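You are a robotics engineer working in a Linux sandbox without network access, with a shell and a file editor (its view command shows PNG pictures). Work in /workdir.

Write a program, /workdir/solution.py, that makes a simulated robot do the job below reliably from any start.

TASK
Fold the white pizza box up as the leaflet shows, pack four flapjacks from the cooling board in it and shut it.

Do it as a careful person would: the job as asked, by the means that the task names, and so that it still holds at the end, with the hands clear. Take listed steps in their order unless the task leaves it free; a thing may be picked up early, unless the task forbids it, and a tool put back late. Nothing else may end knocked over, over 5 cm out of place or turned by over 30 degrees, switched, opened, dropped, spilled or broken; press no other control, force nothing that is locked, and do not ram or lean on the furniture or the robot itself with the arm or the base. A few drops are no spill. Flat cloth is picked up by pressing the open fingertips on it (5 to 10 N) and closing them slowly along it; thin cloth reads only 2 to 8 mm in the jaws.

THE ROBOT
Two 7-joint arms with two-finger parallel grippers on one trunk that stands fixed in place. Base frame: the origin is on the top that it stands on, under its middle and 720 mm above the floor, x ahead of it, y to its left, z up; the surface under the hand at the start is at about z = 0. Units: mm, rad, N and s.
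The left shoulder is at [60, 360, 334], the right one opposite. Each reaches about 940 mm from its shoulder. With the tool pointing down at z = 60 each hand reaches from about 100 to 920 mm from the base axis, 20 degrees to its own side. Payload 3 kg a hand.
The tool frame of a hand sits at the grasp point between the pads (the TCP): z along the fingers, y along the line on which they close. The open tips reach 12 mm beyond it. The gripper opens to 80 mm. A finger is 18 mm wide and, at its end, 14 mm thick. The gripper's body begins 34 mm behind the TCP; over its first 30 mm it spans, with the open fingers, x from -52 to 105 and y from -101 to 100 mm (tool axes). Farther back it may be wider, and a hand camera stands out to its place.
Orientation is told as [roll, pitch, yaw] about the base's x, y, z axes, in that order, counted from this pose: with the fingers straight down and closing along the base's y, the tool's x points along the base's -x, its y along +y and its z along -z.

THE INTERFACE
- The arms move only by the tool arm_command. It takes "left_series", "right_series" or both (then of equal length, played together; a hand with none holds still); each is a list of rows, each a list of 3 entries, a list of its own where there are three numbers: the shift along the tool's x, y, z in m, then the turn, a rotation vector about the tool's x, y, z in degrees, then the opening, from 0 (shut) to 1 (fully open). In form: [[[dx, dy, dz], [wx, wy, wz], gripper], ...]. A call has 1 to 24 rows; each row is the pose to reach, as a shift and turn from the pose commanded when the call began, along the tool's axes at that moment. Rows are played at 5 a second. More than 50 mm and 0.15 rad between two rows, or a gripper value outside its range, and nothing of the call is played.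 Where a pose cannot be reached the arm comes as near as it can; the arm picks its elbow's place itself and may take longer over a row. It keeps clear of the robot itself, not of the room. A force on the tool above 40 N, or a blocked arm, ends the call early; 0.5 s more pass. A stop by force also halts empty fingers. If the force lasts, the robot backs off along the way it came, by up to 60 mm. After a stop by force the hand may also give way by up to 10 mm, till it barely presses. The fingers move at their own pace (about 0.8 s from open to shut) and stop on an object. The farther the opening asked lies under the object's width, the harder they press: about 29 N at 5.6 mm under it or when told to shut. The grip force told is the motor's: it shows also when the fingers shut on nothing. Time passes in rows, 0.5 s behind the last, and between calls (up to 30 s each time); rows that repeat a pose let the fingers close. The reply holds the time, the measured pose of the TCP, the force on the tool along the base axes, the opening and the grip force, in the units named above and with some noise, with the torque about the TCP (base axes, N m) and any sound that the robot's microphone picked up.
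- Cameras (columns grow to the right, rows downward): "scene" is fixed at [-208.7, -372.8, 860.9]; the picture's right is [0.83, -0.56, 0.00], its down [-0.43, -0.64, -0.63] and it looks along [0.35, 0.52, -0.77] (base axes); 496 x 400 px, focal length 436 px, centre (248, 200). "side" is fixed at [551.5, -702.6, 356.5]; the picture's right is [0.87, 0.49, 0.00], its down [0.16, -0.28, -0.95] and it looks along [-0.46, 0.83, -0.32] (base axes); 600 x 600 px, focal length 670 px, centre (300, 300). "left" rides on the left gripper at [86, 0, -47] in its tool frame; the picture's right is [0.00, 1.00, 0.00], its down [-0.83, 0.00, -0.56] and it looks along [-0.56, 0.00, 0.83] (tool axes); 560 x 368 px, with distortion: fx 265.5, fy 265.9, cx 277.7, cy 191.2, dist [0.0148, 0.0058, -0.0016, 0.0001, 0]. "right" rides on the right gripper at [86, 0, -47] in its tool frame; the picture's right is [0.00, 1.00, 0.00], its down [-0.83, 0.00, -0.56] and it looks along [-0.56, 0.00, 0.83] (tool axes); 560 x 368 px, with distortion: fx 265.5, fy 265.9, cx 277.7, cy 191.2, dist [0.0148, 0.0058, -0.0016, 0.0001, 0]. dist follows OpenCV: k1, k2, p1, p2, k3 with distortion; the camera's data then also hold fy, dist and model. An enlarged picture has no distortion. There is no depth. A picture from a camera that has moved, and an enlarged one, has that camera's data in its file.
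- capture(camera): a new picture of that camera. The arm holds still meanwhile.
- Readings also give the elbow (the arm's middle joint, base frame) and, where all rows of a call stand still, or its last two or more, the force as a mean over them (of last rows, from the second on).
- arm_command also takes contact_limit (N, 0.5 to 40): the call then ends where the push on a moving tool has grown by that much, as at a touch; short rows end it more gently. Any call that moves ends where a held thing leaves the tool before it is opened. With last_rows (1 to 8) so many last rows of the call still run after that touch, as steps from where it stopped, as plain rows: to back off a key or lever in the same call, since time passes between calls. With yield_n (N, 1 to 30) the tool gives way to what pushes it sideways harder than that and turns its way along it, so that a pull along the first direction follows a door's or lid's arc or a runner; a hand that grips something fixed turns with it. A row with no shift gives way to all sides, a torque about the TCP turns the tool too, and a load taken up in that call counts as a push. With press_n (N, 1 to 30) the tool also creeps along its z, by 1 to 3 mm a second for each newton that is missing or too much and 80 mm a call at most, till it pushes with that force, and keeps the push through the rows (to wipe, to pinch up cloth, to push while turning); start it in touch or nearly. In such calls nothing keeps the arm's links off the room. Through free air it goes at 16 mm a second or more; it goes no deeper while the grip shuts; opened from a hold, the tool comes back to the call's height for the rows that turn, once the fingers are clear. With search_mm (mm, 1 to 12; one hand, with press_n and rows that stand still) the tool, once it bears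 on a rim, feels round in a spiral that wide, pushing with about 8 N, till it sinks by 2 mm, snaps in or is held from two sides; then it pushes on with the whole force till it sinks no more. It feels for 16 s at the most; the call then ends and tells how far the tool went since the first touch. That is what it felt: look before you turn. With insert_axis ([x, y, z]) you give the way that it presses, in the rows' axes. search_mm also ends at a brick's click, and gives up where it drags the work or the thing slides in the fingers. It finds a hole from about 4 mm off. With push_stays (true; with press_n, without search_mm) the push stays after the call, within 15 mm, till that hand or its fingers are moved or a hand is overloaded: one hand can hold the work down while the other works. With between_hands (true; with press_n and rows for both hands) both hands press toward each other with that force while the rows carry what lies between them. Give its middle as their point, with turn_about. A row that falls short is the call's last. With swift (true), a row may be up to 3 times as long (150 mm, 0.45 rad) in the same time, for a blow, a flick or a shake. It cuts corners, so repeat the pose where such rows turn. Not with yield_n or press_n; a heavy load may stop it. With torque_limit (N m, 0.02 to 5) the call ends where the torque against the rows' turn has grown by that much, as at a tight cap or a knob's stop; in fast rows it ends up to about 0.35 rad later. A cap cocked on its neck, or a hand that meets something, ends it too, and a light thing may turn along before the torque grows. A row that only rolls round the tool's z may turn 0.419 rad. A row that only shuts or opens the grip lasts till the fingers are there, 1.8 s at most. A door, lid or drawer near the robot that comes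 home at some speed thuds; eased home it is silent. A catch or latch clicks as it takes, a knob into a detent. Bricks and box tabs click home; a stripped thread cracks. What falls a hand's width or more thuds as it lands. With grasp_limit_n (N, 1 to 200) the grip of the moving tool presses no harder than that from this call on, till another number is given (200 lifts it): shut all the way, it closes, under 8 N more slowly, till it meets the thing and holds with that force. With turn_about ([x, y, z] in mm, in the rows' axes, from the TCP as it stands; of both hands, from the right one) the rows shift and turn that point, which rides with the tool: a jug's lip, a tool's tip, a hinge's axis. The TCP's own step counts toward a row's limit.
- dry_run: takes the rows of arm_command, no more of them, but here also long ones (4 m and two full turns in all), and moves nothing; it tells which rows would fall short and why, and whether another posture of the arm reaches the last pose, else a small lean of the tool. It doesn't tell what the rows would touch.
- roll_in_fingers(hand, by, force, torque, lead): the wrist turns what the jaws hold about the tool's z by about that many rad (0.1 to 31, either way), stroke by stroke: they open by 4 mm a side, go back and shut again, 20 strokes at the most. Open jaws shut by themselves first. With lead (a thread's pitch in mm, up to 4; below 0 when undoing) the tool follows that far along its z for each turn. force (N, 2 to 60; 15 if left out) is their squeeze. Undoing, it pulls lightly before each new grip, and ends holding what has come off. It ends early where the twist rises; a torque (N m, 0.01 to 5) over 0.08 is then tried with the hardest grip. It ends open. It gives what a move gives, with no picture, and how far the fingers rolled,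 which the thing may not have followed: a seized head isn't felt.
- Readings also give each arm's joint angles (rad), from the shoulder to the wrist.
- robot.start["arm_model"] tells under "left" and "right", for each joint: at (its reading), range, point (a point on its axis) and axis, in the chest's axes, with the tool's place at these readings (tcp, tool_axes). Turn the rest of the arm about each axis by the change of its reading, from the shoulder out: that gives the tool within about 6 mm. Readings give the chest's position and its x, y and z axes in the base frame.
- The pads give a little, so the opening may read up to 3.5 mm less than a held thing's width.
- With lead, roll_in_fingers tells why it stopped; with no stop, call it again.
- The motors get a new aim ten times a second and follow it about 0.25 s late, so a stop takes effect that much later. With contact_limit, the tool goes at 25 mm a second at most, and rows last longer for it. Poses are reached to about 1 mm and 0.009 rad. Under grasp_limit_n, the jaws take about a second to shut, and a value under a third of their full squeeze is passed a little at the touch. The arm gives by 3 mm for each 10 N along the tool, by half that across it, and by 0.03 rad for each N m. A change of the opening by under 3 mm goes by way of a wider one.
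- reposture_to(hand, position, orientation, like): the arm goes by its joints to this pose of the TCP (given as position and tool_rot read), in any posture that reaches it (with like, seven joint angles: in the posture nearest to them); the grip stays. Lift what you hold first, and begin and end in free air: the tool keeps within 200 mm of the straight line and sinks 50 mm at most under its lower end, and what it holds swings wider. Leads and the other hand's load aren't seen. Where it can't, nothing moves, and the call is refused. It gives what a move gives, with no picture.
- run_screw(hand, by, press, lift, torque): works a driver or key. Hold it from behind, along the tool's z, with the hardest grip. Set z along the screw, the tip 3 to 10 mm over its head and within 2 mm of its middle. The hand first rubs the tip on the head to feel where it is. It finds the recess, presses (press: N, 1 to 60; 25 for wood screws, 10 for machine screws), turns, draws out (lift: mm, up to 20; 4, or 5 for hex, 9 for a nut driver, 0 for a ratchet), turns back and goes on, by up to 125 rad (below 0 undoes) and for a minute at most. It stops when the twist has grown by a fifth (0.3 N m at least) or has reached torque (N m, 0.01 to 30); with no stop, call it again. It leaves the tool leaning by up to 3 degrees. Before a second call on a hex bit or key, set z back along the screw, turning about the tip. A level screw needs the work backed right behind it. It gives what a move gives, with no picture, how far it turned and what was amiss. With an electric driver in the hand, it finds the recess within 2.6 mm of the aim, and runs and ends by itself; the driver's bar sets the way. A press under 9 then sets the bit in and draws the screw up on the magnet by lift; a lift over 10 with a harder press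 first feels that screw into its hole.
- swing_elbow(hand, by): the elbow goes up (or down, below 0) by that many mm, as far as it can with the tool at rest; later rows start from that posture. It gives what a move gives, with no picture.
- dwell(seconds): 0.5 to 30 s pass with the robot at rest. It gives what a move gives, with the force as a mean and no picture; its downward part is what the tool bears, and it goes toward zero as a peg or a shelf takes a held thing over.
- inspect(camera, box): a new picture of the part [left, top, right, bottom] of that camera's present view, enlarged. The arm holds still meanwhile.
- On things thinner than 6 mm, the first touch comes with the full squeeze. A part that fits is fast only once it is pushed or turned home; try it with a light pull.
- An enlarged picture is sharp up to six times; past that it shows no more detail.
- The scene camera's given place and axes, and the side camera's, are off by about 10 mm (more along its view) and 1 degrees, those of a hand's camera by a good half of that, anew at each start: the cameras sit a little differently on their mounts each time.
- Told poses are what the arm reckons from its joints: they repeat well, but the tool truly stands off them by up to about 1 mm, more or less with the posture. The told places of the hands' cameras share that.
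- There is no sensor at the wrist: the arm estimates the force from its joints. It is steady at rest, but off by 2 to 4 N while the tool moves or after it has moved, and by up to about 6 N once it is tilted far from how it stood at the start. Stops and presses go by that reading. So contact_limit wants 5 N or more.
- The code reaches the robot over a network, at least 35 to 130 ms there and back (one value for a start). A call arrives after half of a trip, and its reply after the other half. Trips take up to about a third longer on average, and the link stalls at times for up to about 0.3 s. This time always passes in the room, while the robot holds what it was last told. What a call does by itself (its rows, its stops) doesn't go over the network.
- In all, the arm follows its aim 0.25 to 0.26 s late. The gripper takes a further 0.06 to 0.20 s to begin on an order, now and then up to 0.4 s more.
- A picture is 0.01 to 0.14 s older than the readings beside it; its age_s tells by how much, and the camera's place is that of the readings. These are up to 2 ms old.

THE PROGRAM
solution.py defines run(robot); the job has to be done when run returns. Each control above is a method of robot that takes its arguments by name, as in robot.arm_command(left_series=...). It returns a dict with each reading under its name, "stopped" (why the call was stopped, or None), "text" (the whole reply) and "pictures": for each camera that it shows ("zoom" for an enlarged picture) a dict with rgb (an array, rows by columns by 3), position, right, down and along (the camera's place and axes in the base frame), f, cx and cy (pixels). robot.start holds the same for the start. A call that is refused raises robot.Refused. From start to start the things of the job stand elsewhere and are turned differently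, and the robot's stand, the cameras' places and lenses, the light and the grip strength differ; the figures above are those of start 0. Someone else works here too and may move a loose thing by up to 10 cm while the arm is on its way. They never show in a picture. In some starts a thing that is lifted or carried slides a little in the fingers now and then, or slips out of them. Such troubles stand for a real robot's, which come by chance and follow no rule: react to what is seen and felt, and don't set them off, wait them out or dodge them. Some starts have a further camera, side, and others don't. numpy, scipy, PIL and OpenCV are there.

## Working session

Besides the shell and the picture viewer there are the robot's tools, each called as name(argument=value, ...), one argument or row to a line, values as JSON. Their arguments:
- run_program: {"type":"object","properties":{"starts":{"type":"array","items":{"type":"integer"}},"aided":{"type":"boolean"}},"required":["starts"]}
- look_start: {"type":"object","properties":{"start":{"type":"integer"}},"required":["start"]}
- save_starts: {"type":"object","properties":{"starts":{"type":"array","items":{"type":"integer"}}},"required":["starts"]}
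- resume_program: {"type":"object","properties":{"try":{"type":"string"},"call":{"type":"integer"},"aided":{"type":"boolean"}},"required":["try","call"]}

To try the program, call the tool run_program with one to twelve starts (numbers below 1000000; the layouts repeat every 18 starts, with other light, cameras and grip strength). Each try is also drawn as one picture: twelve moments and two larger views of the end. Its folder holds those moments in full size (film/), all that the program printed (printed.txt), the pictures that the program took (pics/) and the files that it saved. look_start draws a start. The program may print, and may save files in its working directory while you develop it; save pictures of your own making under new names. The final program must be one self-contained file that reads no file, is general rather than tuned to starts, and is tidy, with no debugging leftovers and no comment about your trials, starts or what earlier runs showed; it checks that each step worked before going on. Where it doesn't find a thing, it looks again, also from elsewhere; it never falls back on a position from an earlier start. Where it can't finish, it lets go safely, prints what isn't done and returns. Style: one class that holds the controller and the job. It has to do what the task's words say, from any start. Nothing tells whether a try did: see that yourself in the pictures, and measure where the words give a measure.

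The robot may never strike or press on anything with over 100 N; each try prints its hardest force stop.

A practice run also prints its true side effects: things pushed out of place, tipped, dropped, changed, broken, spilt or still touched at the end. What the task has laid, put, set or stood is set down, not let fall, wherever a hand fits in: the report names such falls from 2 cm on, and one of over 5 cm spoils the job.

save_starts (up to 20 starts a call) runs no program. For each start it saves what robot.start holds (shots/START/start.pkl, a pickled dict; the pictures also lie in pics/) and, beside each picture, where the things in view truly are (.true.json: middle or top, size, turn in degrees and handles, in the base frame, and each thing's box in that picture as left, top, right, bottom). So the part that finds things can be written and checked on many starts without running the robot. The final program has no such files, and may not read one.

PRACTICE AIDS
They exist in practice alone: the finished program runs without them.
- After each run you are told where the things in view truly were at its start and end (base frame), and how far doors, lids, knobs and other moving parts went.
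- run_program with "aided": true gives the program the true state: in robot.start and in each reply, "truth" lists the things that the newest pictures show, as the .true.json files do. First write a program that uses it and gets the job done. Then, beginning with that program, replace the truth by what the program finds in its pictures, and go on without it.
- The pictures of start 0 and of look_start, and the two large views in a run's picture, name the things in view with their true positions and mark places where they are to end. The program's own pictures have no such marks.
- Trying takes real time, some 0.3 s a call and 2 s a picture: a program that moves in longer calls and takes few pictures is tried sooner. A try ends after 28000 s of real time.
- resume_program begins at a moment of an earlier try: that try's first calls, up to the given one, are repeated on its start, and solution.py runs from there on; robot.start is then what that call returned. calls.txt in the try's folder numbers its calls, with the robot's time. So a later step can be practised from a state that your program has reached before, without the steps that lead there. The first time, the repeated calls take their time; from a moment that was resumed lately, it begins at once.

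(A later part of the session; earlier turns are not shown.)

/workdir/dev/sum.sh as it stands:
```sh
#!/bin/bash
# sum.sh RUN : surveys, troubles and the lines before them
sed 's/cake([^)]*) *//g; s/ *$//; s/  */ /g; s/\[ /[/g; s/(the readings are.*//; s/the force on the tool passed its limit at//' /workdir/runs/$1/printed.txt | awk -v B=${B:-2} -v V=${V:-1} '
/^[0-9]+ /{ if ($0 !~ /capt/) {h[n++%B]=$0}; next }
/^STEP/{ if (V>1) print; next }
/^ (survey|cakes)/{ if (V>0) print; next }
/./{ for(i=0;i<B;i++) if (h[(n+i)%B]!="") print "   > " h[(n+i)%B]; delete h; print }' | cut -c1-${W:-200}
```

run_program(
  starts=[21,23,31,32,33,35,36,37,38,39,40,41],
  aided=true,
)

```text
start 21: the program ran to its end; ended at 699 s after 322 calls; force stops 0; side effects: none; picture: runs/092_start21/film.png
truly, at the start (base frame, mm): white pizza box middle [136.0, -126.0, 2.0], turned -88.0 degrees; flapjack middle [48.0, 226.0, 19.0], turned -84.0 degrees; white pizza box inside top [137.0, -126.0, 3.0], turned -88.0 degrees; flapjack middle [152.0, 134.0, 19.0], turned -83.0 degrees; flapjack middle [48.0, 134.0, 19.0], turned -87.0 degrees; flapjack middle [152.0, 226.0, 19.0], turned -91.0 degrees; leaflet middle [400.0, 313.0, 133.0], turned -87.0 degrees; white pizza box lid flap middle [423.0, -118.0, 2.0], turned to 0.0 degrees (shut 90.0, open 0.0); white pizza box left lid wing middle [332.0, -34.0, 2.0], turned to 0.0 degrees (shut 90.0, open 0.0)
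truly, at the end (base frame, mm): white pizza box middle [350.0, -169.0, 2.0], turned -89.0 degrees; flapjack middle [314.0, -204.0, 14.0], turned -84.0 degrees; white pizza box inside top [352.0, -169.0, 3.0], turned -89.0 degrees; flapjack middle [313.0, -141.0, 14.0], turned -89.0 degrees; flapjack middle [387.0, -199.0, 14.0], turned -90.0 degrees; flapjack middle [386.0, -139.0, 14.0], turned -88.0 degrees; white pizza box lid middle [355.0, -169.0, 39.0], turned to 90.6 degrees (shut 90.0, open 0.0); white pizza box left lid wing middle [351.0, -97.0, 24.0], turned to 86.8 degrees (shut 90.0, open 0.0); white pizza box wall top middle [271.0, -171.0, 40.0], turned to 82.3 degrees (shut 90.0, open 0.0); white pizza box left side middle [348.0, -93.0, 21.0], turned to 88.9 degrees (shut 90.0, open 0.0); white pizza box left back ear middle [427.0, -113.0, 21.0], turned to 89.6 degrees (shut 90.0, open 0.0); white pizza box back wall middle [431.0, -168.0, 21.0], turned to 90.2 degrees (shut 90.0, open 0.0); white pizza box lid flap middle [278.0, -171.0, 23.0], turned to 89.6 degrees (shut 90.0, open 0.0); white pizza box inner wall middle [275.0, -171.0, 22.0], turned to 96.5 degrees (shut 90.0, open 0.0); white pizza box left front ear middle [270.0, -118.0, 21.0], turned to 89.5 degrees (shut 90.0, open 0.0); white pizza box right lid wing middle [354.0, -242.0, 24.0], turned to 86.8 degrees (shut 90.0, open 0.0)
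truly, parts that move: white pizza box lid flap turns from 90 (shut) to 0 (open) degrees: 0 at the start, -2.2 to 104.8 on the way, 89.6 at the end; white pizza box left lid wing turns from 90 (shut) to 0 (open) degrees: 0 at the start, 0 to 96.4 on the way, 86.8 at the end; white pizza box lid turns from 90 (shut) to 0 (open) degrees: 0 at the start, -0.5 to 90.6 on the way, 90.6 at the end; white pizza box back wall turns from 90 (shut) to 0 (open) degrees: -0 at the start, -0.7 to 90.7 on the way, 90.2 at the end; white pizza box left back ear turns from 90 (shut) to 0 (open) degrees: 0 at the start, -27.7 to 152.4 on the way, 89.6 at the end; white pizza box right lid wing turns from 90 (shut) to 0 (open) degrees: 0 at the start, -0.8 to 95.4 on the way, 86.8 at the end; white pizza box right back ear turns from 90 (shut) to 0 (open) degrees: 0 at the start, -52.7 to 147.3 on the way, 89.6 at the end; white pizza box left side turns from 90 (shut) to 0 (open) degrees: 0 at the start, 0 to 145.8 on the way, 88.9 at the end

start 23: the program ran to its end; ended at 720 s after 333 calls; force stops 0; side effects: none; picture: runs/092_start23/film.png
truly, at the start (base frame, mm): white pizza box middle [179.0, -124.0, 2.0], turned -95.0 degrees; flapjack middle [202.0, 226.0, 19.0], turned -91.0 degrees; white pizza box inside top [181.0, -124.0, 3.0], turned -95.0 degrees; flapjack middle [98.0, 226.0, 19.0], turned -84.0 degrees; flapjack middle [202.0, 134.0, 19.0], turned -83.0 degrees; flapjack middle [98.0, 134.0, 19.0], turned -87.0 degrees; leaflet middle [469.0, 302.0, 133.0], turned -81.0 degrees; light switch middle [739.0, 550.0, 430.0], turned to 8.0 degrees (shut -8.0, open 8.0); white pizza box lid flap middle [465.0, -148.0, 2.0], turned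 to 0.0 degrees (shut 90.0, open 0.0); white pizza box left lid wing middle [385.0, -55.0, 2.0], turned to 0.0 degrees (shut 90.0, open 0.0); white pizza box lid middle [375.0, -140.0, 2.0], turned to 0.0 degrees (shut 90.0, open 0.0); white pizza box left back ear middle [287.0, -37.0, 2.0], turned to 0.0 degrees (shut 90.0, open 0.0); white pizza box right lid wing middle [370.0, -227.0, 2.0], turned to 0.0 degrees (shut 90.0, open 0.0); white pizza box back wall middle [279.0, -132.0, 2.0], turned to -0.0 degrees (shut 90.0, open 0.0)
truly, at the end (base frame, mm): white pizza box middle [348.0, -171.0, 2.0], turned -91.0 degrees; flapjack middle [310.0, -200.0, 14.0], turned -90.0 degrees; white pizza box inside top [350.0, -171.0, 3.0], turned -91.0 degrees; flapjack middle [384.0, -202.0, 14.0], turned -91.0 degrees; flapjack middle [385.0, -137.0, 14.0], turned -91.0 degrees; white pizza box lid middle [353.0, -171.0, 38.0], turned to 90.9 degrees (shut 90.0, open 0.0); white pizza box left lid wing middle [351.0, -98.0, 24.0], turned to 86.8 degrees (shut 90.0, open 0.0); white pizza box wall top middle [269.0, -170.0, 40.0], turned to 83.7 degrees (shut 90.0, open 0.0); white pizza box left side middle [349.0, -94.0, 21.0], turned to 88.9 degrees (shut 90.0, open 0.0); white pizza box left back ear middle [427.0, -117.0, 21.0], turned to 89.5 degrees (shut 90.0, open 0.0); white pizza box back wall middle [430.0, -172.0, 21.0], turned to 89.9 degrees (shut 90.0, open 0.0); white pizza box lid flap middle [277.0, -170.0, 23.0], turned to 89.2 degrees (shut 90.0, open 0.0); white pizza box inner wall middle [273.0, -170.0, 22.0], turned to 95.1 degrees (shut 90.0, open 0.0); white pizza box right lid wing middle [350.0, -244.0, 24.0], turned to 86.8 degrees (shut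 90.0, open 0.0); white pizza box left front ear middle [270.0, -116.0, 21.0], turned to 89.5 degrees (shut 90.0, open 0.0); white pizza box front wall middle [266.0, -170.0, 21.0], turned to 89.2 degrees (shut 90.0, open 0.0)
truly, parts that move: light switch turns from -8 (shut) to 8 (open) degrees: 8 at the start, 8 to 8 on the way, 8 at the end; white pizza box lid flap turns from 90 (shut) to 0 (open) degrees: 0 at the start, -0.3 to 105.1 on the way, 89.2 at the end; white pizza box left lid wing turns from 90 (shut) to 0 (open) degrees: 0 at the start, -0.5 to 96.5 on the way, 86.8 at the end; white pizza box lid turns from 90 (shut) to 0 (open) degrees: 0 at the start, -0.5 to 90.9 on the way, 90.9 at the end; white pizza box left back ear turns from 90 (shut) to 0 (open) degrees: 0 at the start, -32.3 to 152.5 on the way, 89.5 at the end; white pizza box right lid wing turns from 90 (shut) to 0 (open) degrees: 0 at the start, -0.3 to 95.2 on the way, 86.8 at the end; white pizza box back wall turns from 90 (shut) to 0 (open) degrees: -0 at the start, -0.7 to 90.7 on the way, 89.9 at the end; white pizza box left side turns from 90 (shut) to 0 (open) degrees: 0 at the start, -0.1 to 147.3 on the way, 88.9 at the end

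start 31: the program ran to its end; ended at 656 s after 342 calls; force stops 1, the hardest at 40 N; side effects: none; picture: runs/092_start31/film.png
truly, at the start (base frame, mm): white pizza box middle [158.0, -113.0, 2.0], turned -88.0 degrees; flapjack middle [202.0, 134.0, 19.0], turned -83.0 degrees; white pizza box inside top [160.0, -113.0, 3.0], turned -88.0 degrees; flapjack middle [98.0, 134.0, 19.0], turned -87.0 degrees; flapjack middle [98.0, 226.0, 19.0], turned -84.0 degrees; flapjack middle [202.0, 226.0, 19.0], turned -91.0 degrees; leaflet middle [458.0, 313.0, 133.0], turned -95.0 degrees; white pizza box lid flap middle [445.0, -105.0, 2.0], turned to 0.0 degrees (shut 90.0, open 0.0); light switch middle [739.0, 550.0, 430.0], turned to 8.0 degrees (shut -8.0, open 8.0); white pizza box left lid wing middle [354.0, -21.0, 2.0], turned to 0.0 degrees (shut 90.0, open 0.0); white pizza box lid middle [354.0, -108.0, 2.0], turned to 0.0 degrees (shut 90.0, open 0.0); white pizza box left back ear middle [255.0, -15.0, 2.0], turned to 0.0 degrees (shut 90.0, open 0.0); white pizza box right lid wing middle [359.0, -194.0, 2.0], turned to 0.0 degrees (shut 90.0, open 0.0)
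truly, at the end (base frame, mm): white pizza box middle [359.0, -172.0, 2.0], turned -92.0 degrees; flapjack middle [322.0, -199.0, 14.0], turned -92.0 degrees; white pizza box inside top [361.0, -172.0, 3.0], turned -92.0 degrees; flapjack middle [324.0, -139.0, 14.0], turned -92.0 degrees; flapjack middle [395.0, -142.0, 14.0], turned -91.0 degrees; white pizza box lid flap middle [309.0, -170.0, 122.0], turned to 53.6 degrees (shut 90.0, open 0.0); white pizza box lid middle [386.0, -172.0, 83.0], turned to 66.7 degrees (shut 90.0, open 0.0); white pizza box left lid wing middle [378.0, -99.0, 73.0], turned to 87.2 degrees (shut 90.0, open 0.0); white pizza box right lid wing middle [373.0, -244.0, 73.0], turned to 88.2 degrees (shut 90.0, open 0.0); cooling board middle [150.0, 180.0, 4.0], turned -90.0 degrees; white pizza box wall top middle [281.0, -169.0, 40.0], turned to 83.3 degrees (shut 90.0, open 0.0); white pizza box inner wall middle [285.0, -169.0, 22.0], turned to 95.6 degrees (shut 90.0, open 0.0); white pizza box left side middle [362.0, -95.0, 21.0], turned to 90.1 degrees (shut 90.0, open 0.0); white pizza box front wall middle [277.0, -169.0, 21.0], turned to 89.2 degrees (shut 90.0, open 0.0); white pizza box left front ear middle [282.0, -116.0, 20.0], turned to 89.5 degrees (shut 90.0, open 0.0); white pizza box right side middle [357.0, -248.0, 21.0], turned to 90.9 degrees (shut 90.0, open 0.0)
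truly, parts that move: white pizza box lid flap turns from 90 (shut) to 0 (open) degrees: 0 at the start, -0.7 to 104.8 on the way, 53.6 at the end; light switch turns from -8 (shut) to 8 (open) degrees: 8 at the start, 8 to 8 on the way, 8 at the end; white pizza box left lid wing turns from 90 (shut) to 0 (open) degrees: 0 at the start, 0 to 96.7 on the way, 87.2 at the end; white pizza box lid turns from 90 (shut) to 0 (open) degrees: 0 at the start, -0.5 to 66.9 on the way, 66.7 at the end; white pizza box left back ear turns from 90 (shut) to 0 (open) degrees: 0 at the start, -28.5 to 151.4 on the way, 88.6 at the end; white pizza box right lid wing turns from 90 (shut) to 0 (open) degrees: 0 at the start, 0 to 96.2 on the way, 88.2 at the end; white pizza box back wall turns from 90 (shut) to 0 (open) degrees: -0 at the start, -0.6 to 78.3 on the way, 78.3 at the end; white pizza box right back ear turns from 90 (shut) to 0 (open) degrees: 0 at the start, -51.6 to 145.4 on the way, 88.8 at the end

start 32: the program ran to its end; ended at 678 s after 321 calls; force stops 0; side effects: none; picture: runs/092_start32/film.png
truly, at the start (base frame, mm): white pizza box middle [148.0, -130.0, 2.0], turned -84.0 degrees; flapjack middle [98.0, 226.0, 19.0], turned -84.0 degrees; white pizza box inside top [150.0, -129.0, 3.0], turned -84.0 degrees; flapjack middle [202.0, 134.0, 19.0], turned -83.0 degrees; flapjack middle [98.0, 134.0, 19.0], turned -87.0 degrees; flapjack middle [202.0, 226.0, 19.0], turned -91.0 degrees; leaflet middle [466.0, 284.0, 133.0], turned -88.0 degrees; white pizza box lid flap middle [434.0, -99.0, 2.0], turned to 0.0 degrees (shut 90.0, open 0.0); white pizza box right lid wing middle [355.0, -194.0, 2.0], turned to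 0.0 degrees (shut 90.0, open 0.0); white pizza box lid middle [343.0, -108.0, 2.0], turned to 0.0 degrees (shut 90.0, open 0.0); white pizza box left lid wing middle [337.0, -22.0, 2.0], turned to 0.0 degrees (shut 90.0, open 0.0)
truly, at the end (base frame, mm): white pizza box middle [350.0, -172.0, 2.0], turned -93.0 degrees; flapjack middle [311.0, -201.0, 14.0], turned -93.0 degrees; white pizza box inside top [351.0, -172.0, 3.0], turned -93.0 degrees; flapjack middle [314.0, -141.0, 14.0], turned -93.0 degrees; flapjack middle [384.0, -205.0, 14.0], turned -93.0 degrees; flapjack middle [387.0, -145.0, 14.0], turned -94.0 degrees; white pizza box lid middle [355.0, -173.0, 38.0], turned to 90.8 degrees (shut 90.0, open 0.0); white pizza box left lid wing middle [356.0, -100.0, 24.0], turned to 86.8 degrees (shut 90.0, open 0.0); white pizza box wall top middle [271.0, -169.0, 40.0], turned to 82.6 degrees (shut 90.0, open 0.0); white pizza box left side middle [353.0, -96.0, 21.0], turned to 88.9 degrees (shut 90.0, open 0.0); white pizza box left back ear middle [431.0, -121.0, 21.0], turned to 89.6 degrees (shut 90.0, open 0.0); white pizza box back wall middle [431.0, -176.0, 21.0], turned to 90.2 degrees (shut 90.0, open 0.0); white pizza box lid flap middle [278.0, -169.0, 22.0], turned to 89.4 degrees (shut 90.0, open 0.0); white pizza box inner wall middle [275.0, -169.0, 22.0], turned to 96.3 degrees (shut 90.0, open 0.0); white pizza box right lid wing middle [349.0, -245.0, 24.0], turned to 86.8 degrees (shut 90.0, open 0.0); white pizza box left front ear middle [274.0, -115.0, 21.0], turned to 89.5 degrees (shut 90.0, open 0.0)
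truly, parts that move: white pizza box lid flap turns from 90 (shut) to 0 (open) degrees: 0 at the start, -2.2 to 104.8 on the way, 89.4 at the end; white pizza box right lid wing turns from 90 (shut) to 0 (open) degrees: 0 at the start, 0 to 96.1 on the way, 86.8 at the end; white pizza box lid turns from 90 (shut) to 0 (open) degrees: 0 at the start, -0.5 to 90.8 on the way, 90.8 at the end; white pizza box left lid wing turns from 90 (shut) to 0 (open) degrees: 0 at the start, -0.1 to 96.9 on the way, 86.8 at the end; white pizza box back wall turns from 90 (shut) to 0 (open) degrees: -0 at the start, -0.7 to 90.7 on the way, 90.2 at the end; white pizza box left back ear turns from 90 (shut) to 0 (open) degrees: 0 at the start, -36.8 to 153.9 on the way, 89.6 at the end; white pizza box right back ear turns from 90 (shut) to 0 (open) degrees: 0 at the start, -51.8 to 148 on the way, 89.6 at the end; white pizza box left side turns from 90 (shut) to 0 (open) degrees: 0 at the start, 0 to 148.3 on the way, 88.9 at the end

start 33: the program ran to its end; ended at 685 s after 320 calls; force stops 0; side effects: none; picture: runs/092_start33/film.png
truly, at the start (base frame, mm): white pizza box middle [169.0, -132.0, 2.0], turned -86.0 degrees; flapjack middle [202.0, 226.0, 19.0], turned -91.0 degrees; white pizza box inside top [170.0, -132.0, 3.0], turned -86.0 degrees; flapjack middle [98.0, 135.0, 19.0], turned -87.0 degrees; flapjack middle [202.0, 134.0, 19.0], turned -83.0 degrees; flapjack middle [98.0, 227.0, 19.0], turned -84.0 degrees; leaflet middle [434.0, 290.0, 133.0], turned -89.0 degrees; white pizza box lid flap middle [456.0, -115.0, 2.0], turned to 0.0 degrees (shut 90.0, open 0.0); white pizza box left lid wing middle [362.0, -34.0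, 2.0], turned to 0.0 degrees (shut 90.0, open 0.0); white pizza box lid middle [365.0, -120.0, 2.0], turned to 0.0 degrees (shut 90.0, open 0.0); white pizza box right lid wing middle [373.0, -206.0, 2.0], turned to 0.0 degrees (shut 90.0, open 0.0)
truly, at the end (base frame, mm): white pizza box middle [351.0, -171.0, 2.0], turned -92.0 degrees; flapjack middle [313.0, -200.0, 14.0], turned -92.0 degrees; white pizza box inside top [353.0, -171.0, 3.0], turned -92.0 degrees; flapjack middle [315.0, -140.0, 14.0], turned -92.0 degrees; flapjack middle [387.0, -203.0, 14.0], turned -92.0 degrees; flapjack middle [389.0, -143.0, 14.0], turned -92.0 degrees; white pizza box lid middle [356.0, -171.0, 38.0], turned to 90.8 degrees (shut 90.0, open 0.0); white pizza box left lid wing middle [356.0, -98.0, 24.0], turned to 86.8 degrees (shut 90.0, open 0.0); white pizza box wall top middle [273.0, -168.0, 40.0], turned to 86.3 degrees (shut 90.0, open 0.0); white pizza box left side middle [354.0, -94.0, 21.0], turned to 88.9 degrees (shut 90.0, open 0.0); white pizza box left back ear middle [432.0, -119.0, 21.0], turned to 89.5 degrees (shut 90.0, open 0.0); white pizza box back wall middle [433.0, -174.0, 21.0], turned to 90.1 degrees (shut 90.0, open 0.0); white pizza box lid flap middle [280.0, -169.0, 23.0], turned to 89.4 degrees (shut 90.0, open 0.0); white pizza box inner wall middle [277.0, -168.0, 21.0], turned to 92.6 degrees (shut 90.0, open 0.0); white pizza box left front ear middle [275.0, -115.0, 21.0], turned to 89.5 degrees (shut 90.0, open 0.0); white pizza box right lid wing middle [351.0, -244.0, 24.0], turned to 86.8 degrees (shut 90.0, open 0.0)
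truly, parts that move: white pizza box lid flap turns from 90 (shut) to 0 (open) degrees: 0 at the start, 0 to 105 on the way, 89.4 at the end; white pizza box left lid wing turns from 90 (shut) to 0 (open) degrees: 0 at the start, 0 to 96.8 on the way, 86.8 at the end; white pizza box lid turns from 90 (shut) to 0 (open) degrees: 0 at the start, -0.5 to 90.8 on the way, 90.8 at the end; white pizza box right lid wing turns from 90 (shut) to 0 (open) degrees: 0 at the start, 0 to 95.8 on the way, 86.8 at the end; white pizza box back wall turns from 90 (shut) to 0 (open) degrees: -0 at the start, -0.6 to 90.7 on the way, 90.1 at the end; white pizza box left back ear turns from 90 (shut) to 0 (open) degrees: 0 at the start, -33.8 to 152.7 on the way, 89.5 at the end; white pizza box right back ear turns from 90 (shut) to 0 (open) degrees: 0 at the start, -45.7 to 148.2 on the way, 89.5 at the end; white pizza box left side turns from 90 (shut) to 0 (open) degrees: 0 at the start, 0 to 147.6 on the way, 88.9 at the end

start 35: the program ran to its end; ended at 410 s after 207 calls; force stops 0; side effects: none; picture: runs/092_start35/film.png
truly, at the start (base frame, mm): white pizza box middle [223.0, -135.0, 2.0], turned -89.0 degrees; flapjack middle [202.0, 134.0, 19.0], turned -83.0 degrees; white pizza box inside top [225.0, -135.0, 3.0], turned -89.0 degrees; flapjack middle [98.0, 134.0, 19.0], turned -87.0 degrees; flapjack middle [98.0, 226.0, 19.0], turned -84.0 degrees; flapjack middle [202.0, 226.0, 19.0], turned -91.0 degrees; leaflet middle [457.0, 317.0, 133.0], turned -97.0 degrees; white pizza box lid flap middle [510.0, -130.0, 2.0], turned to 0.0 degrees (shut 90.0, open 0.0); white pizza box right lid wing middle [423.0, -218.0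, 2.0], turned to 0.0 degrees (shut 90.0, open 0.0); white pizza box lid middle [419.0, -132.0, 2.0], turned to 0.0 degrees (shut 90.0, open 0.0); white pizza box left lid wing middle [421.0, -45.0, 2.0], turned to 0.0 degrees (shut 90.0, open 0.0); white pizza box back wall middle [324.0, -133.0, 2.0], turned to -0.0 degrees (shut 90.0, open 0.0); white pizza box right back ear middle [324.0, -228.0, 2.0], turned to 0.0 degrees (shut 90.0, open 0.0); white pizza box left back ear middle [321.0, -38.0, 2.0], turned to 0.0 degrees (shut 90.0, open 0.0)
truly, at the end (base frame, mm): white pizza box middle [312.0, -132.0, 2.0], turned -95.0 degrees; flapjack middle [202.0, 134.0, 19.0], turned -83.0 degrees; white pizza box inside top [314.0, -132.0, 3.0], turned -95.0 degrees; flapjack middle [98.0, 134.0, 19.0], turned -87.0 degrees; flapjack middle [98.0, 226.0, 19.0], turned -84.0 degrees; flapjack middle [202.0, 226.0, 19.0], turned -91.0 degrees; white pizza box left front ear middle [239.0, -72.0, 21.0], turned to 89.5 degrees (shut 90.0, open 0.0); white pizza box wall top middle [234.0, -125.0, 40.0], turned to 84.0 degrees (shut 90.0, open 0.0); white pizza box inner wall middle [238.0, -126.0, 22.0], turned to 94.8 degrees (shut 90.0, open 0.0); white pizza box front wall middle [231.0, -125.0, 21.0], turned to 89.2 degrees (shut 90.0, open 0.0); white pizza box left side middle [319.0, -56.0, 21.0], turned to 89.6 degrees (shut 90.0, open 0.0); white pizza box right front ear middle [230.0, -178.0, 21.0], turned to 89.5 degrees (shut 90.0, open 0.0); white pizza box lid flap middle [520.0, -151.0, 148.0], turned to 0.0 degrees (shut 90.0, open 0.0); white pizza box right side middle [306.0, -208.0, 21.0], turned to 89.8 degrees (shut 90.0, open 0.0); white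 pizza box right lid wing middle [466.0, -232.0, 73.0], turned to 0.1 degrees (shut 90.0, open 0.0); white pizza box left back ear middle [399.0, -84.0, 20.0], turned to 80.6 degrees (shut 90.0, open 0.0)
truly, parts that move: white pizza box lid flap turns from 90 (shut) to 0 (open) degrees: 0 at the start, 0 to 0 on the way, 0 at the end; white pizza box right lid wing turns from 90 (shut) to 0 (open) degrees: 0 at the start, 0 to 2.2 on the way, 0.1 at the end; white pizza box lid turns from 90 (shut) to 0 (open) degrees: 0 at the start, -0.5 to 99.2 on the way, 50.5 at the end; white pizza box left lid wing turns from 90 (shut) to 0 (open) degrees: 0 at the start, 0 to 0.1 on the way, 0.1 at the end; white pizza box back wall turns from 90 (shut) to 0 (open) degrees: -0 at the start, -0.6 to 7.3 on the way, 7.3 at the end; white pizza box right back ear turns from 90 (shut) to 0 (open) degrees: 0 at the start, -46.2 to 150.6 on the way, 80.5 at the end; white pizza box left back ear turns from 90 (shut) to 0 (open) degrees: 0 at the start, -37.4 to 150.4 on the way, 80.6 at the end; white pizza box left side turns from 90 (shut) to 0 (open) degrees: 0 at the start, -0.1 to 148.5 on the way, 89.6 at the end

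start 36: the program ran to its end; ended at 694 s after 344 calls; force stops 0; side effects: none; picture: runs/092_start36/film.png
truly, at the start (base frame, mm): white pizza box middle [159.0, -129.0, 2.0], turned -95.0 degrees; flapjack middle [98.0, 226.0, 19.0], turned -84.0 degrees; white pizza box inside top [161.0, -129.0, 3.0], turned -95.0 degrees; flapjack middle [98.0, 134.0, 19.0], turned -87.0 degrees; flapjack middle [202.0, 134.0, 19.0], turned -83.0 degrees; flapjack middle [202.0, 226.0, 19.0], turned -91.0 degrees; leaflet middle [471.0, 299.0, 133.0], turned -87.0 degrees; white pizza box left lid wing middle [365.0, -62.0, 2.0], turned to 0.0 degrees (shut 90.0, open 0.0); white pizza box lid flap middle [445.0, -156.0, 2.0], turned to 0.0 degrees (shut 90.0, open 0.0); white pizza box lid middle [354.0, -147.0, 2.0], turned to 0.0 degrees (shut 90.0, open 0.0); white pizza box left back ear middle [267.0, -43.0, 2.0], turned to 0.0 degrees (shut 90.0, open 0.0)
truly, at the end (base frame, mm): white pizza box middle [350.0, -171.0, 2.0], turned -91.0 degrees; flapjack middle [313.0, -201.0, 14.0], turned -94.0 degrees; white pizza box inside top [352.0, -171.0, 3.0], turned -91.0 degrees; flapjack middle [313.0, -140.0, 14.0], turned 179.0 degrees; flapjack middle [387.0, -202.0, 14.0], turned -91.0 degrees; flapjack middle [388.0, -143.0, 14.0], turned -92.0 degrees; white pizza box lid middle [355.0, -171.0, 38.0], turned to 91.0 degrees (shut 90.0, open 0.0); white pizza box left lid wing middle [354.0, -98.0, 24.0], turned to 86.8 degrees (shut 90.0, open 0.0); white pizza box wall top middle [272.0, -170.0, 40.0], turned to 82.1 degrees (shut 90.0, open 0.0); white pizza box left side middle [351.0, -94.0, 21.0], turned to 88.9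 degrees (shut 90.0, open 0.0); white pizza box left back ear middle [429.0, -116.0, 21.0], turned to 89.5 degrees (shut 90.0, open 0.0); white pizza box back wall middle [432.0, -171.0, 21.0], turned to 89.9 degrees (shut 90.0, open 0.0); white pizza box lid flap middle [279.0, -170.0, 22.0], turned to 89.2 degrees (shut 90.0, open 0.0); white pizza box inner wall middle [276.0, -170.0, 22.0], turned to 96.7 degrees (shut 90.0, open 0.0); white pizza box left front ear middle [273.0, -116.0, 21.0], turned to 89.5 degrees (shut 90.0, open 0.0); white pizza box right lid wing middle [352.0, -243.0, 24.0], turned to 86.8 degrees (shut 90.0, open 0.0)
truly, parts that move: white pizza box left lid wing turns from 90 (shut) to 0 (open) degrees: 0 at the start, 0 to 96.7 on the way, 86.8 at the end; white pizza box lid flap turns from 90 (shut) to 0 (open) degrees: 0 at the start, -2.5 to 105.1 on the way, 89.2 at the end; white pizza box lid turns from 90 (shut) to 0 (open) degrees: 0 at the start, -0.5 to 91 on the way, 91 at the end; white pizza box left back ear turns from 90 (shut) to 0 (open) degrees: 0 at the start, -30.2 to 152.2 on the way, 89.5 at the end; white pizza box back wall turns from 90 (shut) to 0 (open) degrees: -0 at the start, -0.7 to 90.7 on the way, 89.9 at the end; white pizza box right lid wing turns from 90 (shut) to 0 (open) degrees: 0 at the start, -0.4 to 95.4 on the way, 86.8 at the end; white pizza box right back ear turns from 90 (shut) to 0 (open) degrees: 0 at the start, -58.6 to 148.7 on the way, 89.5 at the end; white pizza box left side turns from 90 (shut) to 0 (open) degrees: 0 at the start, -0.1 to 146.9 on the way, 88.9 at the end

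start 37: the program ran to its end; ended at 681 s after 328 calls; force stops 0; side effects: none; picture: runs/092_start37/film.png
truly, at the start (base frame, mm): white pizza box middle [170.0, -124.0, 2.0], turned -86.0 degrees; flapjack middle [98.0, 134.0, 19.0], turned -87.0 degrees; white pizza box inside top [172.0, -124.0, 3.0], turned -86.0 degrees; flapjack middle [202.0, 134.0, 19.0], turned -83.0 degrees; flapjack middle [202.0, 226.0, 19.0], turned -91.0 degrees; flapjack middle [98.0, 226.0, 19.0], turned -84.0 degrees; leaflet middle [451.0, 296.0, 133.0], turned -85.0 degrees; white pizza box lid flap middle [457.0, -104.0, 2.0], turned to 0.0 degrees (shut 90.0, open 0.0); white pizza box left lid wing middle [363.0, -24.0, 2.0], turned to 0.0 degrees (shut 90.0, open 0.0); white pizza box lid middle [366.0, -110.0, 2.0], turned to 0.0 degrees (shut 90.0, open 0.0)
truly, at the end (base frame, mm): white pizza box middle [352.0, -171.0, 2.0], turned -93.0 degrees; flapjack middle [314.0, -199.0, 14.0], turned -93.0 degrees; white pizza box inside top [354.0, -171.0, 3.0], turned -93.0 degrees; flapjack middle [316.0, -140.0, 14.0], turned -93.0 degrees; flapjack middle [388.0, -204.0, 14.0], turned -92.0 degrees; flapjack middle [390.0, -145.0, 14.0], turned -93.0 degrees; white pizza box lid middle [357.0, -171.0, 39.0], turned to 90.9 degrees (shut 90.0, open 0.0); white pizza box left lid wing middle [358.0, -98.0, 24.0], turned to 86.8 degrees (shut 90.0, open 0.0); white pizza box wall top middle [274.0, -167.0, 40.0], turned to 85.2 degrees (shut 90.0, open 0.0); white pizza box left side middle [356.0, -94.0, 21.0], turned to 88.9 degrees (shut 90.0, open 0.0); white pizza box left back ear middle [433.0, -119.0, 21.0], turned to 89.5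 degrees (shut 90.0, open 0.0); white pizza box back wall middle [434.0, -174.0, 21.0], turned to 89.8 degrees (shut 90.0, open 0.0); white pizza box lid flap middle [281.0, -167.0, 23.0], turned to 89.2 degrees (shut 90.0, open 0.0); white pizza box inner wall middle [278.0, -167.0, 21.0], turned to 93.7 degrees (shut 90.0, open 0.0); white pizza box right lid wing middle [352.0, -243.0, 24.0], turned to 86.8 degrees (shut 90.0, open 0.0); white pizza box left front ear middle [276.0, -114.0, 21.0], turned to 89.5 degrees (shut 90.0, open 0.0)
truly, parts that move: white pizza box lid flap turns from 90 (shut) to 0 (open) degrees: 0 at the start, -2 to 104.6 on the way, 89.2 at the end; white pizza box left lid wing turns from 90 (shut) to 0 (open) degrees: 0 at the start, 0 to 96.7 on the way, 86.8 at the end; white pizza box lid turns from 90 (shut) to 0 (open) degrees: 0 at the start, -0.5 to 90.9 on the way, 90.9 at the end; white pizza box back wall turns from 90 (shut) to 0 (open) degrees: -0 at the start, -0.6 to 90.7 on the way, 89.8 at the end; white pizza box left back ear turns from 90 (shut) to 0 (open) degrees: 0 at the start, -33.5 to 151.2 on the way, 89.5 at the end; white pizza box right lid wing turns from 90 (shut) to 0 (open) degrees: 0 at the start, 0 to 95.6 on the way, 86.8 at the end; white pizza box right back ear turns from 90 (shut) to 0 (open) degrees: 0 at the start, -49.5 to 148.1 on the way, 89.5 at the end; white pizza box left side turns from 90 (shut) to 0 (open) degrees: 0 at the start, -0.1 to 147.6 on the way, 88.9 at the end

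start 38: the program ran to its end; ended at 681 s after 314 calls; force stops 0; side effects: none; picture: runs/092_start38/film.png
truly, at the start (base frame, mm): white pizza box middle [170.0, -125.0, 2.0], turned -99.0 degrees; flapjack middle [202.0, 226.0, 19.0], turned -91.0 degrees; white pizza box inside top [171.0, -126.0, 3.0], turned -99.0 degrees; flapjack middle [98.0, 226.0, 19.0], turned -84.0 degrees; flapjack middle [202.0, 134.0, 19.0], turned -83.0 degrees; flapjack middle [98.0, 134.0, 19.0], turned -87.0 degrees; leaflet middle [452.0, 299.0, 133.0], turned -88.0 degrees; white pizza box left lid wing middle [379.0, -70.0, 2.0], turned to 0.0 degrees (shut 90.0, open 0.0); white pizza box lid flap middle [454.0, -169.0, 2.0], turned to 0.0 degrees (shut 90.0, open 0.0); white pizza box left back ear middle [283.0, -46.0, 2.0], turned to 0.0 degrees (shut 90.0, open 0.0); white pizza box lid middle [364.0, -155.0, 2.0], turned to 0.0 degrees (shut 90.0, open 0.0)
truly, at the end (base frame, mm): white pizza box middle [352.0, -172.0, 2.0], turned -91.0 degrees; flapjack middle [313.0, -202.0, 14.0], turned -91.0 degrees; white pizza box inside top [353.0, -172.0, 3.0], turned -91.0 degrees; flapjack middle [316.0, -145.0, 14.0], turned -91.0 degrees; white pizza box lid middle [357.0, -172.0, 39.0], turned to 91.4 degrees (shut 90.0, open 0.0); white pizza box left lid wing middle [356.0, -99.0, 24.0], turned to 86.8 degrees (shut 90.0, open 0.0); white pizza box wall top middle [273.0, -170.0, 40.0], turned to 84.5 degrees (shut 90.0, open 0.0); white pizza box left side middle [354.0, -95.0, 21.0], turned to 88.9 degrees (shut 90.0, open 0.0); white pizza box left back ear middle [431.0, -119.0, 21.0], turned to 89.4 degrees (shut 90.0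, open 0.0); white pizza box back wall middle [433.0, -174.0, 21.0], turned to 89.3 degrees (shut 90.0, open 0.0); white pizza box lid flap middle [281.0, -170.0, 23.0], turned to 88.6 degrees (shut 90.0, open 0.0); white pizza box inner wall middle [277.0, -170.0, 21.0], turned to 94.4 degrees (shut 90.0, open 0.0); white pizza box right lid wing middle [353.0, -245.0, 24.0], turned to 86.8 degrees (shut 90.0, open 0.0); white pizza box left front ear middle [275.0, -116.0, 21.0], turned to 89.5 degrees (shut 90.0, open 0.0); white pizza box front wall middle [270.0, -170.0, 21.0], turned to 89.2 degrees (shut 90.0, open 0.0); white pizza box right side middle [350.0, -249.0, 21.0], turned to 88.9 degrees (shut 90.0, open 0.0)
truly, parts that move: white pizza box left lid wing turns from 90 (shut) to 0 (open) degrees: 0 at the start, -0.2 to 96.9 on the way, 86.8 at the end; white pizza box lid flap turns from 90 (shut) to 0 (open) degrees: 0 at the start, -4.4 to 105.9 on the way, 88.6 at the end; white pizza box left back ear turns from 90 (shut) to 0 (open) degrees: 0 at the start, -35.3 to 151.4 on the way, 89.4 at the end; white pizza box lid turns from 90 (shut) to 0 (open) degrees: 0 at the start, -0.5 to 91.4 on the way, 91.4 at the end; white pizza box back wall turns from 90 (shut) to 0 (open) degrees: -0 at the start, -0.6 to 90.7 on the way, 89.3 at the end; white pizza box right lid wing turns from 90 (shut) to 0 (open) degrees: 0 at the start, 0 to 95.6 on the way, 86.8 at the end; white pizza box left side turns from 90 (shut) to 0 (open) degrees: 0 at the start, -0.1 to 148 on the way, 88.9 at the end; white pizza box right back ear turns from 90 (shut) to 0 (open) degrees: 0 at the start, -50.3 to 148.9 on the way, 89.4 at the end

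start 39: the program ran to its end; ended at 715 s after 335 calls; force stops 0; side effects: none; picture: runs/092_start39/film.png
truly, at the start (base frame, mm): white pizza box middle [136.0, -126.0, 2.0], turned -88.0 degrees; flapjack middle [48.0, 226.0, 19.0], turned -84.0 degrees; white pizza box inside top [137.0, -126.0, 3.0], turned -88.0 degrees; flapjack middle [152.0, 134.0, 19.0], turned -83.0 degrees; flapjack middle [48.0, 134.0, 19.0], turned -87.0 degrees; flapjack middle [152.0, 226.0, 19.0], turned -91.0 degrees; leaflet middle [400.0, 313.0, 133.0], turned -87.0 degrees; white pizza box lid flap middle [423.0, -118.0, 2.0], turned to 0.0 degrees (shut 90.0, open 0.0); white pizza box left lid wing middle [332.0, -34.0, 2.0], turned to 0.0 degrees (shut 90.0, open 0.0); white pizza box lid middle [332.0, -121.0, 2.0], turned to 0.0 degrees (shut 90.0, open 0.0); white pizza box left back ear middle [233.0, -28.0, 2.0], turned to 0.0 degrees (shut 90.0, open 0.0); white pizza box right lid wing middle [337.0, -207.0, 2.0], turned to 0.0 degrees (shut 90.0, open 0.0); white pizza box back wall middle [236.0, -123.0, 2.0], turned to -0.0 degrees (shut 90.0, open 0.0)
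truly, at the end (base frame, mm): white pizza box middle [350.0, -172.0, 2.0], turned -92.0 degrees; flapjack middle [311.0, -203.0, 14.0], turned -89.0 degrees; white pizza box inside top [352.0, -172.0, 3.0], turned -92.0 degrees; flapjack middle [314.0, -143.0, 14.0], turned -92.0 degrees; flapjack middle [386.0, -205.0, 14.0], turned -93.0 degrees; flapjack middle [388.0, -146.0, 14.0], turned -92.0 degrees; white pizza box lid middle [355.0, -172.0, 39.0], turned to 90.9 degrees (shut 90.0, open 0.0); white pizza box left lid wing middle [355.0, -99.0, 24.0], turned to 86.8 degrees (shut 90.0, open 0.0); white pizza box wall top middle [271.0, -169.0, 40.0], turned to 87.7 degrees (shut 90.0, open 0.0); white pizza box left side middle [352.0, -95.0, 21.0], turned to 88.9 degrees (shut 90.0, open 0.0); white pizza box left back ear middle [430.0, -119.0, 21.0], turned to 89.5 degrees (shut 90.0, open 0.0); white pizza box back wall middle [431.0, -175.0, 21.0], turned to 89.9 degrees (shut 90.0, open 0.0); white pizza box lid flap middle [279.0, -170.0, 23.0], turned to 89.3 degrees (shut 90.0, open 0.0); white pizza box inner wall middle [275.0, -169.0, 21.0], turned to 91.3 degrees (shut 90.0, open 0.0); white pizza box right lid wing middle [350.0, -245.0, 24.0], turned to 86.8 degrees (shut 90.0, open 0.0); white pizza box left front ear middle [273.0, -116.0, 21.0], turned to 89.5 degrees (shut 90.0, open 0.0)
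truly, parts that move: white pizza box lid flap turns from 90 (shut) to 0 (open) degrees: 0 at the start, -3.4 to 105 on the way, 89.3 at the end; white pizza box left lid wing turns from 90 (shut) to 0 (open) degrees: 0 at the start, -0.6 to 96.8 on the way, 86.8 at the end; white pizza box lid turns from 90 (shut) to 0 (open) degrees: 0 at the start, -0.5 to 90.9 on the way, 90.9 at the end; white pizza box left back ear turns from 90 (shut) to 0 (open) degrees: 0 at the start, -36.1 to 150.5 on the way, 89.5 at the end; white pizza box right lid wing turns from 90 (shut) to 0 (open) degrees: 0 at the start, 0 to 95.4 on the way, 86.8 at the end; white pizza box back wall turns from 90 (shut) to 0 (open) degrees: -0 at the start, -0.8 to 90.6 on the way, 89.9 at the end; white pizza box right back ear turns from 90 (shut) to 0 (open) degrees: 0 at the start, -47.1 to 149.6 on the way, 89.5 at the end; white pizza box left side turns from 90 (shut) to 0 (open) degrees: 0 at the start, -0.1 to 148.1 on the way, 88.9 at the end

start 40: the program ran to its end; ended at 675 s after 321 calls; force stops 0; side effects: none; picture: runs/092_start40/film.png
truly, at the start (base frame, mm): white pizza box middle [168.0, -124.0, 2.0], turned -92.0 degrees; flapjack middle [202.0, 226.0, 19.0], turned -91.0 degrees; white pizza box inside top [170.0, -124.0, 3.0], turned -92.0 degrees; flapjack middle [98.0, 226.0, 19.0], turned -84.0 degrees; flapjack middle [98.0, 134.0, 19.0], turned -87.0 degrees; flapjack middle [202.0, 134.0, 19.0], turned -83.0 degrees; white pizza box lid flap middle [455.0, -137.0, 2.0], turned to 0.0 degrees (shut 90.0, open 0.0); white pizza box left lid wing middle [371.0, -47.0, 2.0], turned to 0.0 degrees (shut 90.0, open 0.0);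 leaflet middle [447.0, 292.0, 133.0], turned -91.0 degrees; white pizza box lid middle [364.0, -133.0, 2.0], turned to 0.0 degrees (shut 90.0, open 0.0); white pizza box right lid wing middle [363.0, -219.0, 2.0], turned to 0.0 degrees (shut 90.0, open 0.0); white pizza box left back ear middle [272.0, -33.0, 2.0], turned to 0.0 degrees (shut 90.0, open 0.0); white pizza box back wall middle [269.0, -128.0, 2.0], turned to -0.0 degrees (shut 90.0, open 0.0)
truly, at the end (base frame, mm): white pizza box middle [352.0, -170.0, 2.0], turned -91.0 degrees; flapjack middle [316.0, -199.0, 14.0], turned -90.0 degrees; white pizza box inside top [354.0, -170.0, 3.0], turned -91.0 degrees; flapjack middle [317.0, -140.0, 14.0], turned -91.0 degrees; flapjack middle [389.0, -201.0, 14.0], turned -91.0 degrees; flapjack middle [391.0, -140.0, 14.0], turned -92.0 degrees; white pizza box lid middle [357.0, -170.0, 38.0], turned to 91.0 degrees (shut 90.0, open 0.0); white pizza box left lid wing middle [356.0, -97.0, 24.0], turned to 86.8 degrees (shut 90.0, open 0.0); white pizza box wall top middle [274.0, -169.0, 40.0], turned to 84.8 degrees (shut 90.0, open 0.0); white pizza box left side middle [354.0, -93.0, 21.0], turned to 88.9 degrees (shut 90.0, open 0.0); white pizza box left back ear middle [432.0, -116.0, 21.0], turned to 89.5 degrees (shut 90.0, open 0.0); white pizza box back wall middle [434.0, -172.0, 21.0], turned to 89.9 degrees (shut 90.0, open 0.0); white pizza box lid flap middle [281.0, -169.0, 22.0], turned to 89.1 degrees (shut 90.0, open 0.0); white pizza box inner wall middle [278.0, -169.0, 21.0], turned to 94.0 degrees (shut 90.0, open 0.0); white pizza box right lid wing middle [354.0, -243.0, 24.0], turned to 86.8 degrees (shut 90.0, open 0.0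); white pizza box left front ear middle [275.0, -115.0, 21.0], turned to 89.5 degrees (shut 90.0, open 0.0)
truly, parts that move: white pizza box lid flap turns from 90 (shut) to 0 (open) degrees: 0 at the start, 0 to 104.9 on the way, 89.1 at the end; white pizza box left lid wing turns from 90 (shut) to 0 (open) degrees: 0 at the start, -0.5 to 96.5 on the way, 86.8 at the end; white pizza box lid turns from 90 (shut) to 0 (open) degrees: 0 at the start, -0.5 to 91 on the way, 91 at the end; white pizza box right lid wing turns from 90 (shut) to 0 (open) degrees: 0 at the start, -0.2 to 95.1 on the way, 86.8 at the end; white pizza box left back ear turns from 90 (shut) to 0 (open) degrees: 0 at the start, -34.2 to 152 on the way, 89.5 at the end; white pizza box back wall turns from 90 (shut) to 0 (open) degrees: -0 at the start, -0.7 to 90.7 on the way, 89.9 at the end; white pizza box right back ear turns from 90 (shut) to 0 (open) degrees: 0 at the start, -48.4 to 149.3 on the way, 89.5 at the end; white pizza box left side turns from 90 (shut) to 0 (open) degrees: 0 at the start, -0.1 to 147.7 on the way, 88.9 at the end

start 41: the program ran to its end; ended at 688 s after 320 calls; force stops 0; side effects: none; picture: runs/092_start41/film.png
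truly, at the start (base frame, mm): white pizza box middle [179.0, -124.0, 2.0], turned -95.0 degrees; flapjack middle [202.0, 226.0, 19.0], turned -91.0 degrees; white pizza box inside top [181.0, -124.0, 3.0], turned -95.0 degrees; flapjack middle [98.0, 226.0, 19.0], turned -84.0 degrees; flapjack middle [202.0, 134.0, 19.0], turned -83.0 degrees; flapjack middle [98.0, 134.0, 19.0], turned -87.0 degrees; leaflet middle [469.0, 302.0, 133.0], turned -81.0 degrees; white pizza box lid flap middle [465.0, -148.0, 2.0], turned to 0.0 degrees (shut 90.0, open 0.0); white pizza box left lid wing middle [385.0, -55.0, 2.0], turned to 0.0 degrees (shut 90.0, open 0.0); white pizza box lid middle [375.0, -140.0, 2.0], turned to 0.0 degrees (shut 90.0, open 0.0); white pizza box right lid wing middle [370.0, -227.0, 2.0], turned to 0.0 degrees (shut 90.0, open 0.0); white pizza box left back ear middle [287.0, -37.0, 2.0], turned to 0.0 degrees (shut 90.0, open 0.0); white pizza box back wall middle [280.0, -132.0, 2.0], turned to -0.0 degrees (shut 90.0, open 0.0)
truly, at the end (base frame, mm): white pizza box middle [353.0, -171.0, 2.0], turned -92.0 degrees; flapjack middle [316.0, -201.0, 14.0], turned -91.0 degrees; white pizza box inside top [355.0, -171.0, 3.0], turned -92.0 degrees; flapjack middle [317.0, -140.0, 14.0], turned -92.0 degrees; flapjack middle [389.0, -203.0, 14.0], turned -92.0 degrees; flapjack middle [391.0, -143.0, 14.0], turned -92.0 degrees; white pizza box lid middle [358.0, -171.0, 38.0], turned to 90.9 degrees (shut 90.0, open 0.0); white pizza box left lid wing middle [358.0, -99.0, 24.0], turned to 86.8 degrees (shut 90.0, open 0.0); white pizza box wall top middle [274.0, -169.0, 40.0], turned to 85.1 degrees (shut 90.0, open 0.0); white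 pizza box left side middle [355.0, -94.0, 21.0], turned to 88.9 degrees (shut 90.0, open 0.0); white pizza box left back ear middle [433.0, -119.0, 21.0], turned to 89.5 degrees (shut 90.0, open 0.0); white pizza box back wall middle [434.0, -174.0, 21.0], turned to 90.0 degrees (shut 90.0, open 0.0); white pizza box lid flap middle [282.0, -169.0, 23.0], turned to 89.3 degrees (shut 90.0, open 0.0); white pizza box inner wall middle [278.0, -169.0, 21.0], turned to 93.8 degrees (shut 90.0, open 0.0); white pizza box right lid wing middle [353.0, -244.0, 24.0], turned to 86.8 degrees (shut 90.0, open 0.0); white pizza box left front ear middle [276.0, -116.0, 21.0], turned to 89.5 degrees (shut 90.0, open 0.0)
truly, parts that move: white pizza box lid flap turns from 90 (shut) to 0 (open) degrees: 0 at the start, 0 to 104.7 on the way, 89.3 at the end; white pizza box left lid wing turns from 90 (shut) to 0 (open) degrees: 0 at the start, 0 to 96.5 on the way, 86.8 at the end; white pizza box lid turns from 90 (shut) to 0 (open) degrees: 0 at the start, -0.5 to 90.9 on the way, 90.9 at the end; white pizza box right lid wing turns from 90 (shut) to 0 (open) degrees: 0 at the start, 0 to 95.4 on the way, 86.8 at the end; white pizza box left back ear turns from 90 (shut) to 0 (open) degrees: 0 at the start, -31.9 to 150.5 on the way, 89.5 at the end; white pizza box back wall turns from 90 (shut) to 0 (open) degrees: -0 at the start, -0.8 to 90.7 on the way, 90 at the end; white pizza box left side turns from 90 (shut) to 0 (open) degrees: 0 at the start, 0 to 147.2 on the way, 88.9 at the end; white pizza box right back ear turns from 90 (shut) to 0 (open) degrees: 0 at the start, -49.6 to 146.8 on the way, 89.5 at the end
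```

```bash
cd /workdir/dev; for s in 21 23 32 33 36 37 38 39 40 41; do echo "== $s"; V=0 B=1 W=170 ./sum.sh 092_start$s; done; echo ==31; V=0 B=1 W=170 ./sum.sh 092_start31; echo ==35;  V=0 B=1 W=170 ./sum.sh 092_start35; grep STEP ../runs/092_start35/printed.txt | tail -3; grep STEP ../runs/092_start31/printed.txt | tail -3
```

```text
== 21
== 23
   > 251 put t539 R[36. 114.3 65.3] F[-1 2 2] w33.9 stopped in row 19 (right hand): the held thing left the tool; the commanded pose is now the measured one
pack flapjack 4: the flapjack didn't come along: stopped in row 19 (right hand): the held thing left the tool; the commanded pose is now the measured one
== 32
== 33
== 36
   > 181 pick t423 R[-142.9 240.5 69.9] F[-1 0 1] w80.0
pack flapjack 1: the flapjack is no longer where it was seen
== 37
   > 200 pick t448 R[-138.9 331.8 70.1] F[3 1 1] w80.0
pack flapjack 2: the flapjack is no longer where it was seen
== 38
== 39
   > 202 pick t471 R[-188.9 329.8 69.8] F[0 0 -1] w80.1
pack flapjack 2: the flapjack is no longer where it was seen
== 40
== 41
==31
   > 298 draw_lid_do t609 L[-36.8 88.6 90.5] F[-1 4 2] w0.0 R[-28.4 -84.3 86.5] F[1 -4 3] w0.1 BOX(359,-170,2 y-2 t0) bw~78 llw=88 ls=90 rlw=90 stopped in row 4 (right ha
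lower the lid with its wings inside: the left and right hand was held up: stopped in row 4 (right hand):  40 N 
   > 311 survey repo t629 R[-19.9 10. 329.6] F[2 -2 0] w80.0
lower the lid with its wings inside: the box is not in sight
   > 324 survey repo t640 R[-19.7 9.8 330.6] F[0 -1 1] w80.0
lower the lid with its wings inside: the box is not in sight
   > 337 survey repo t651 R[-20. 10. 330.5] F[1 -1 -1] w80.0
lower the lid with its wings inside: the box is not in sight
   > 342 back_off t656 L[-117. 299.5 290.8] F[-1 2 -2] w0.0
Not done: lower the lid with its wings inside; tuck the flap in and shut the lid
==35
   > 149 turn_wing t319 R[154.2 -94.6 155.5] F[1 -2 -2] w0.0
turn the right wing in: the right hand doesn't hold the wing: its jaws read 0.0 mm
   > 167 turn_wing t346 R[145. -92.9 159.4] F[1 -2 -1] w0.0
turn the right wing in: the right hand doesn't hold the wing: its jaws read 0.0 mm
   > 185 turn_wing t375 R[144.8 -93.3 158.9] F[1 -1 -1] w0.0
turn the right wing in: the right hand doesn't hold the wing: its jaws read 0.0 mm
   > 203 turn_wing t403 R[145.3 -93.4 158.9] F[1 -1 -1] w0.0
turn the right wing in: the right hand doesn't hold the wing: its jaws read 0.0 mm
   > 207 back_off t410 L[-78.2 44.4 44. ] F[-1 -3 0] w24.4
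Not done: turn the right wing in; turn the left wing in; turn the flap in; set the box by the cooling board; pack flapjack 1; pack flapjack 2; pack flapjack 3; pack flapj
STEP 4 roll the front wall and click its tabs after call 93
STEP 5 stand the lid up after call 128
STEP 6 turn the right wing in after call 145
STEP 13 pack flapjack 4 after call 234
STEP 14 lift the lid after call 264
STEP 15 lower the lid with its wings inside after call 285
```

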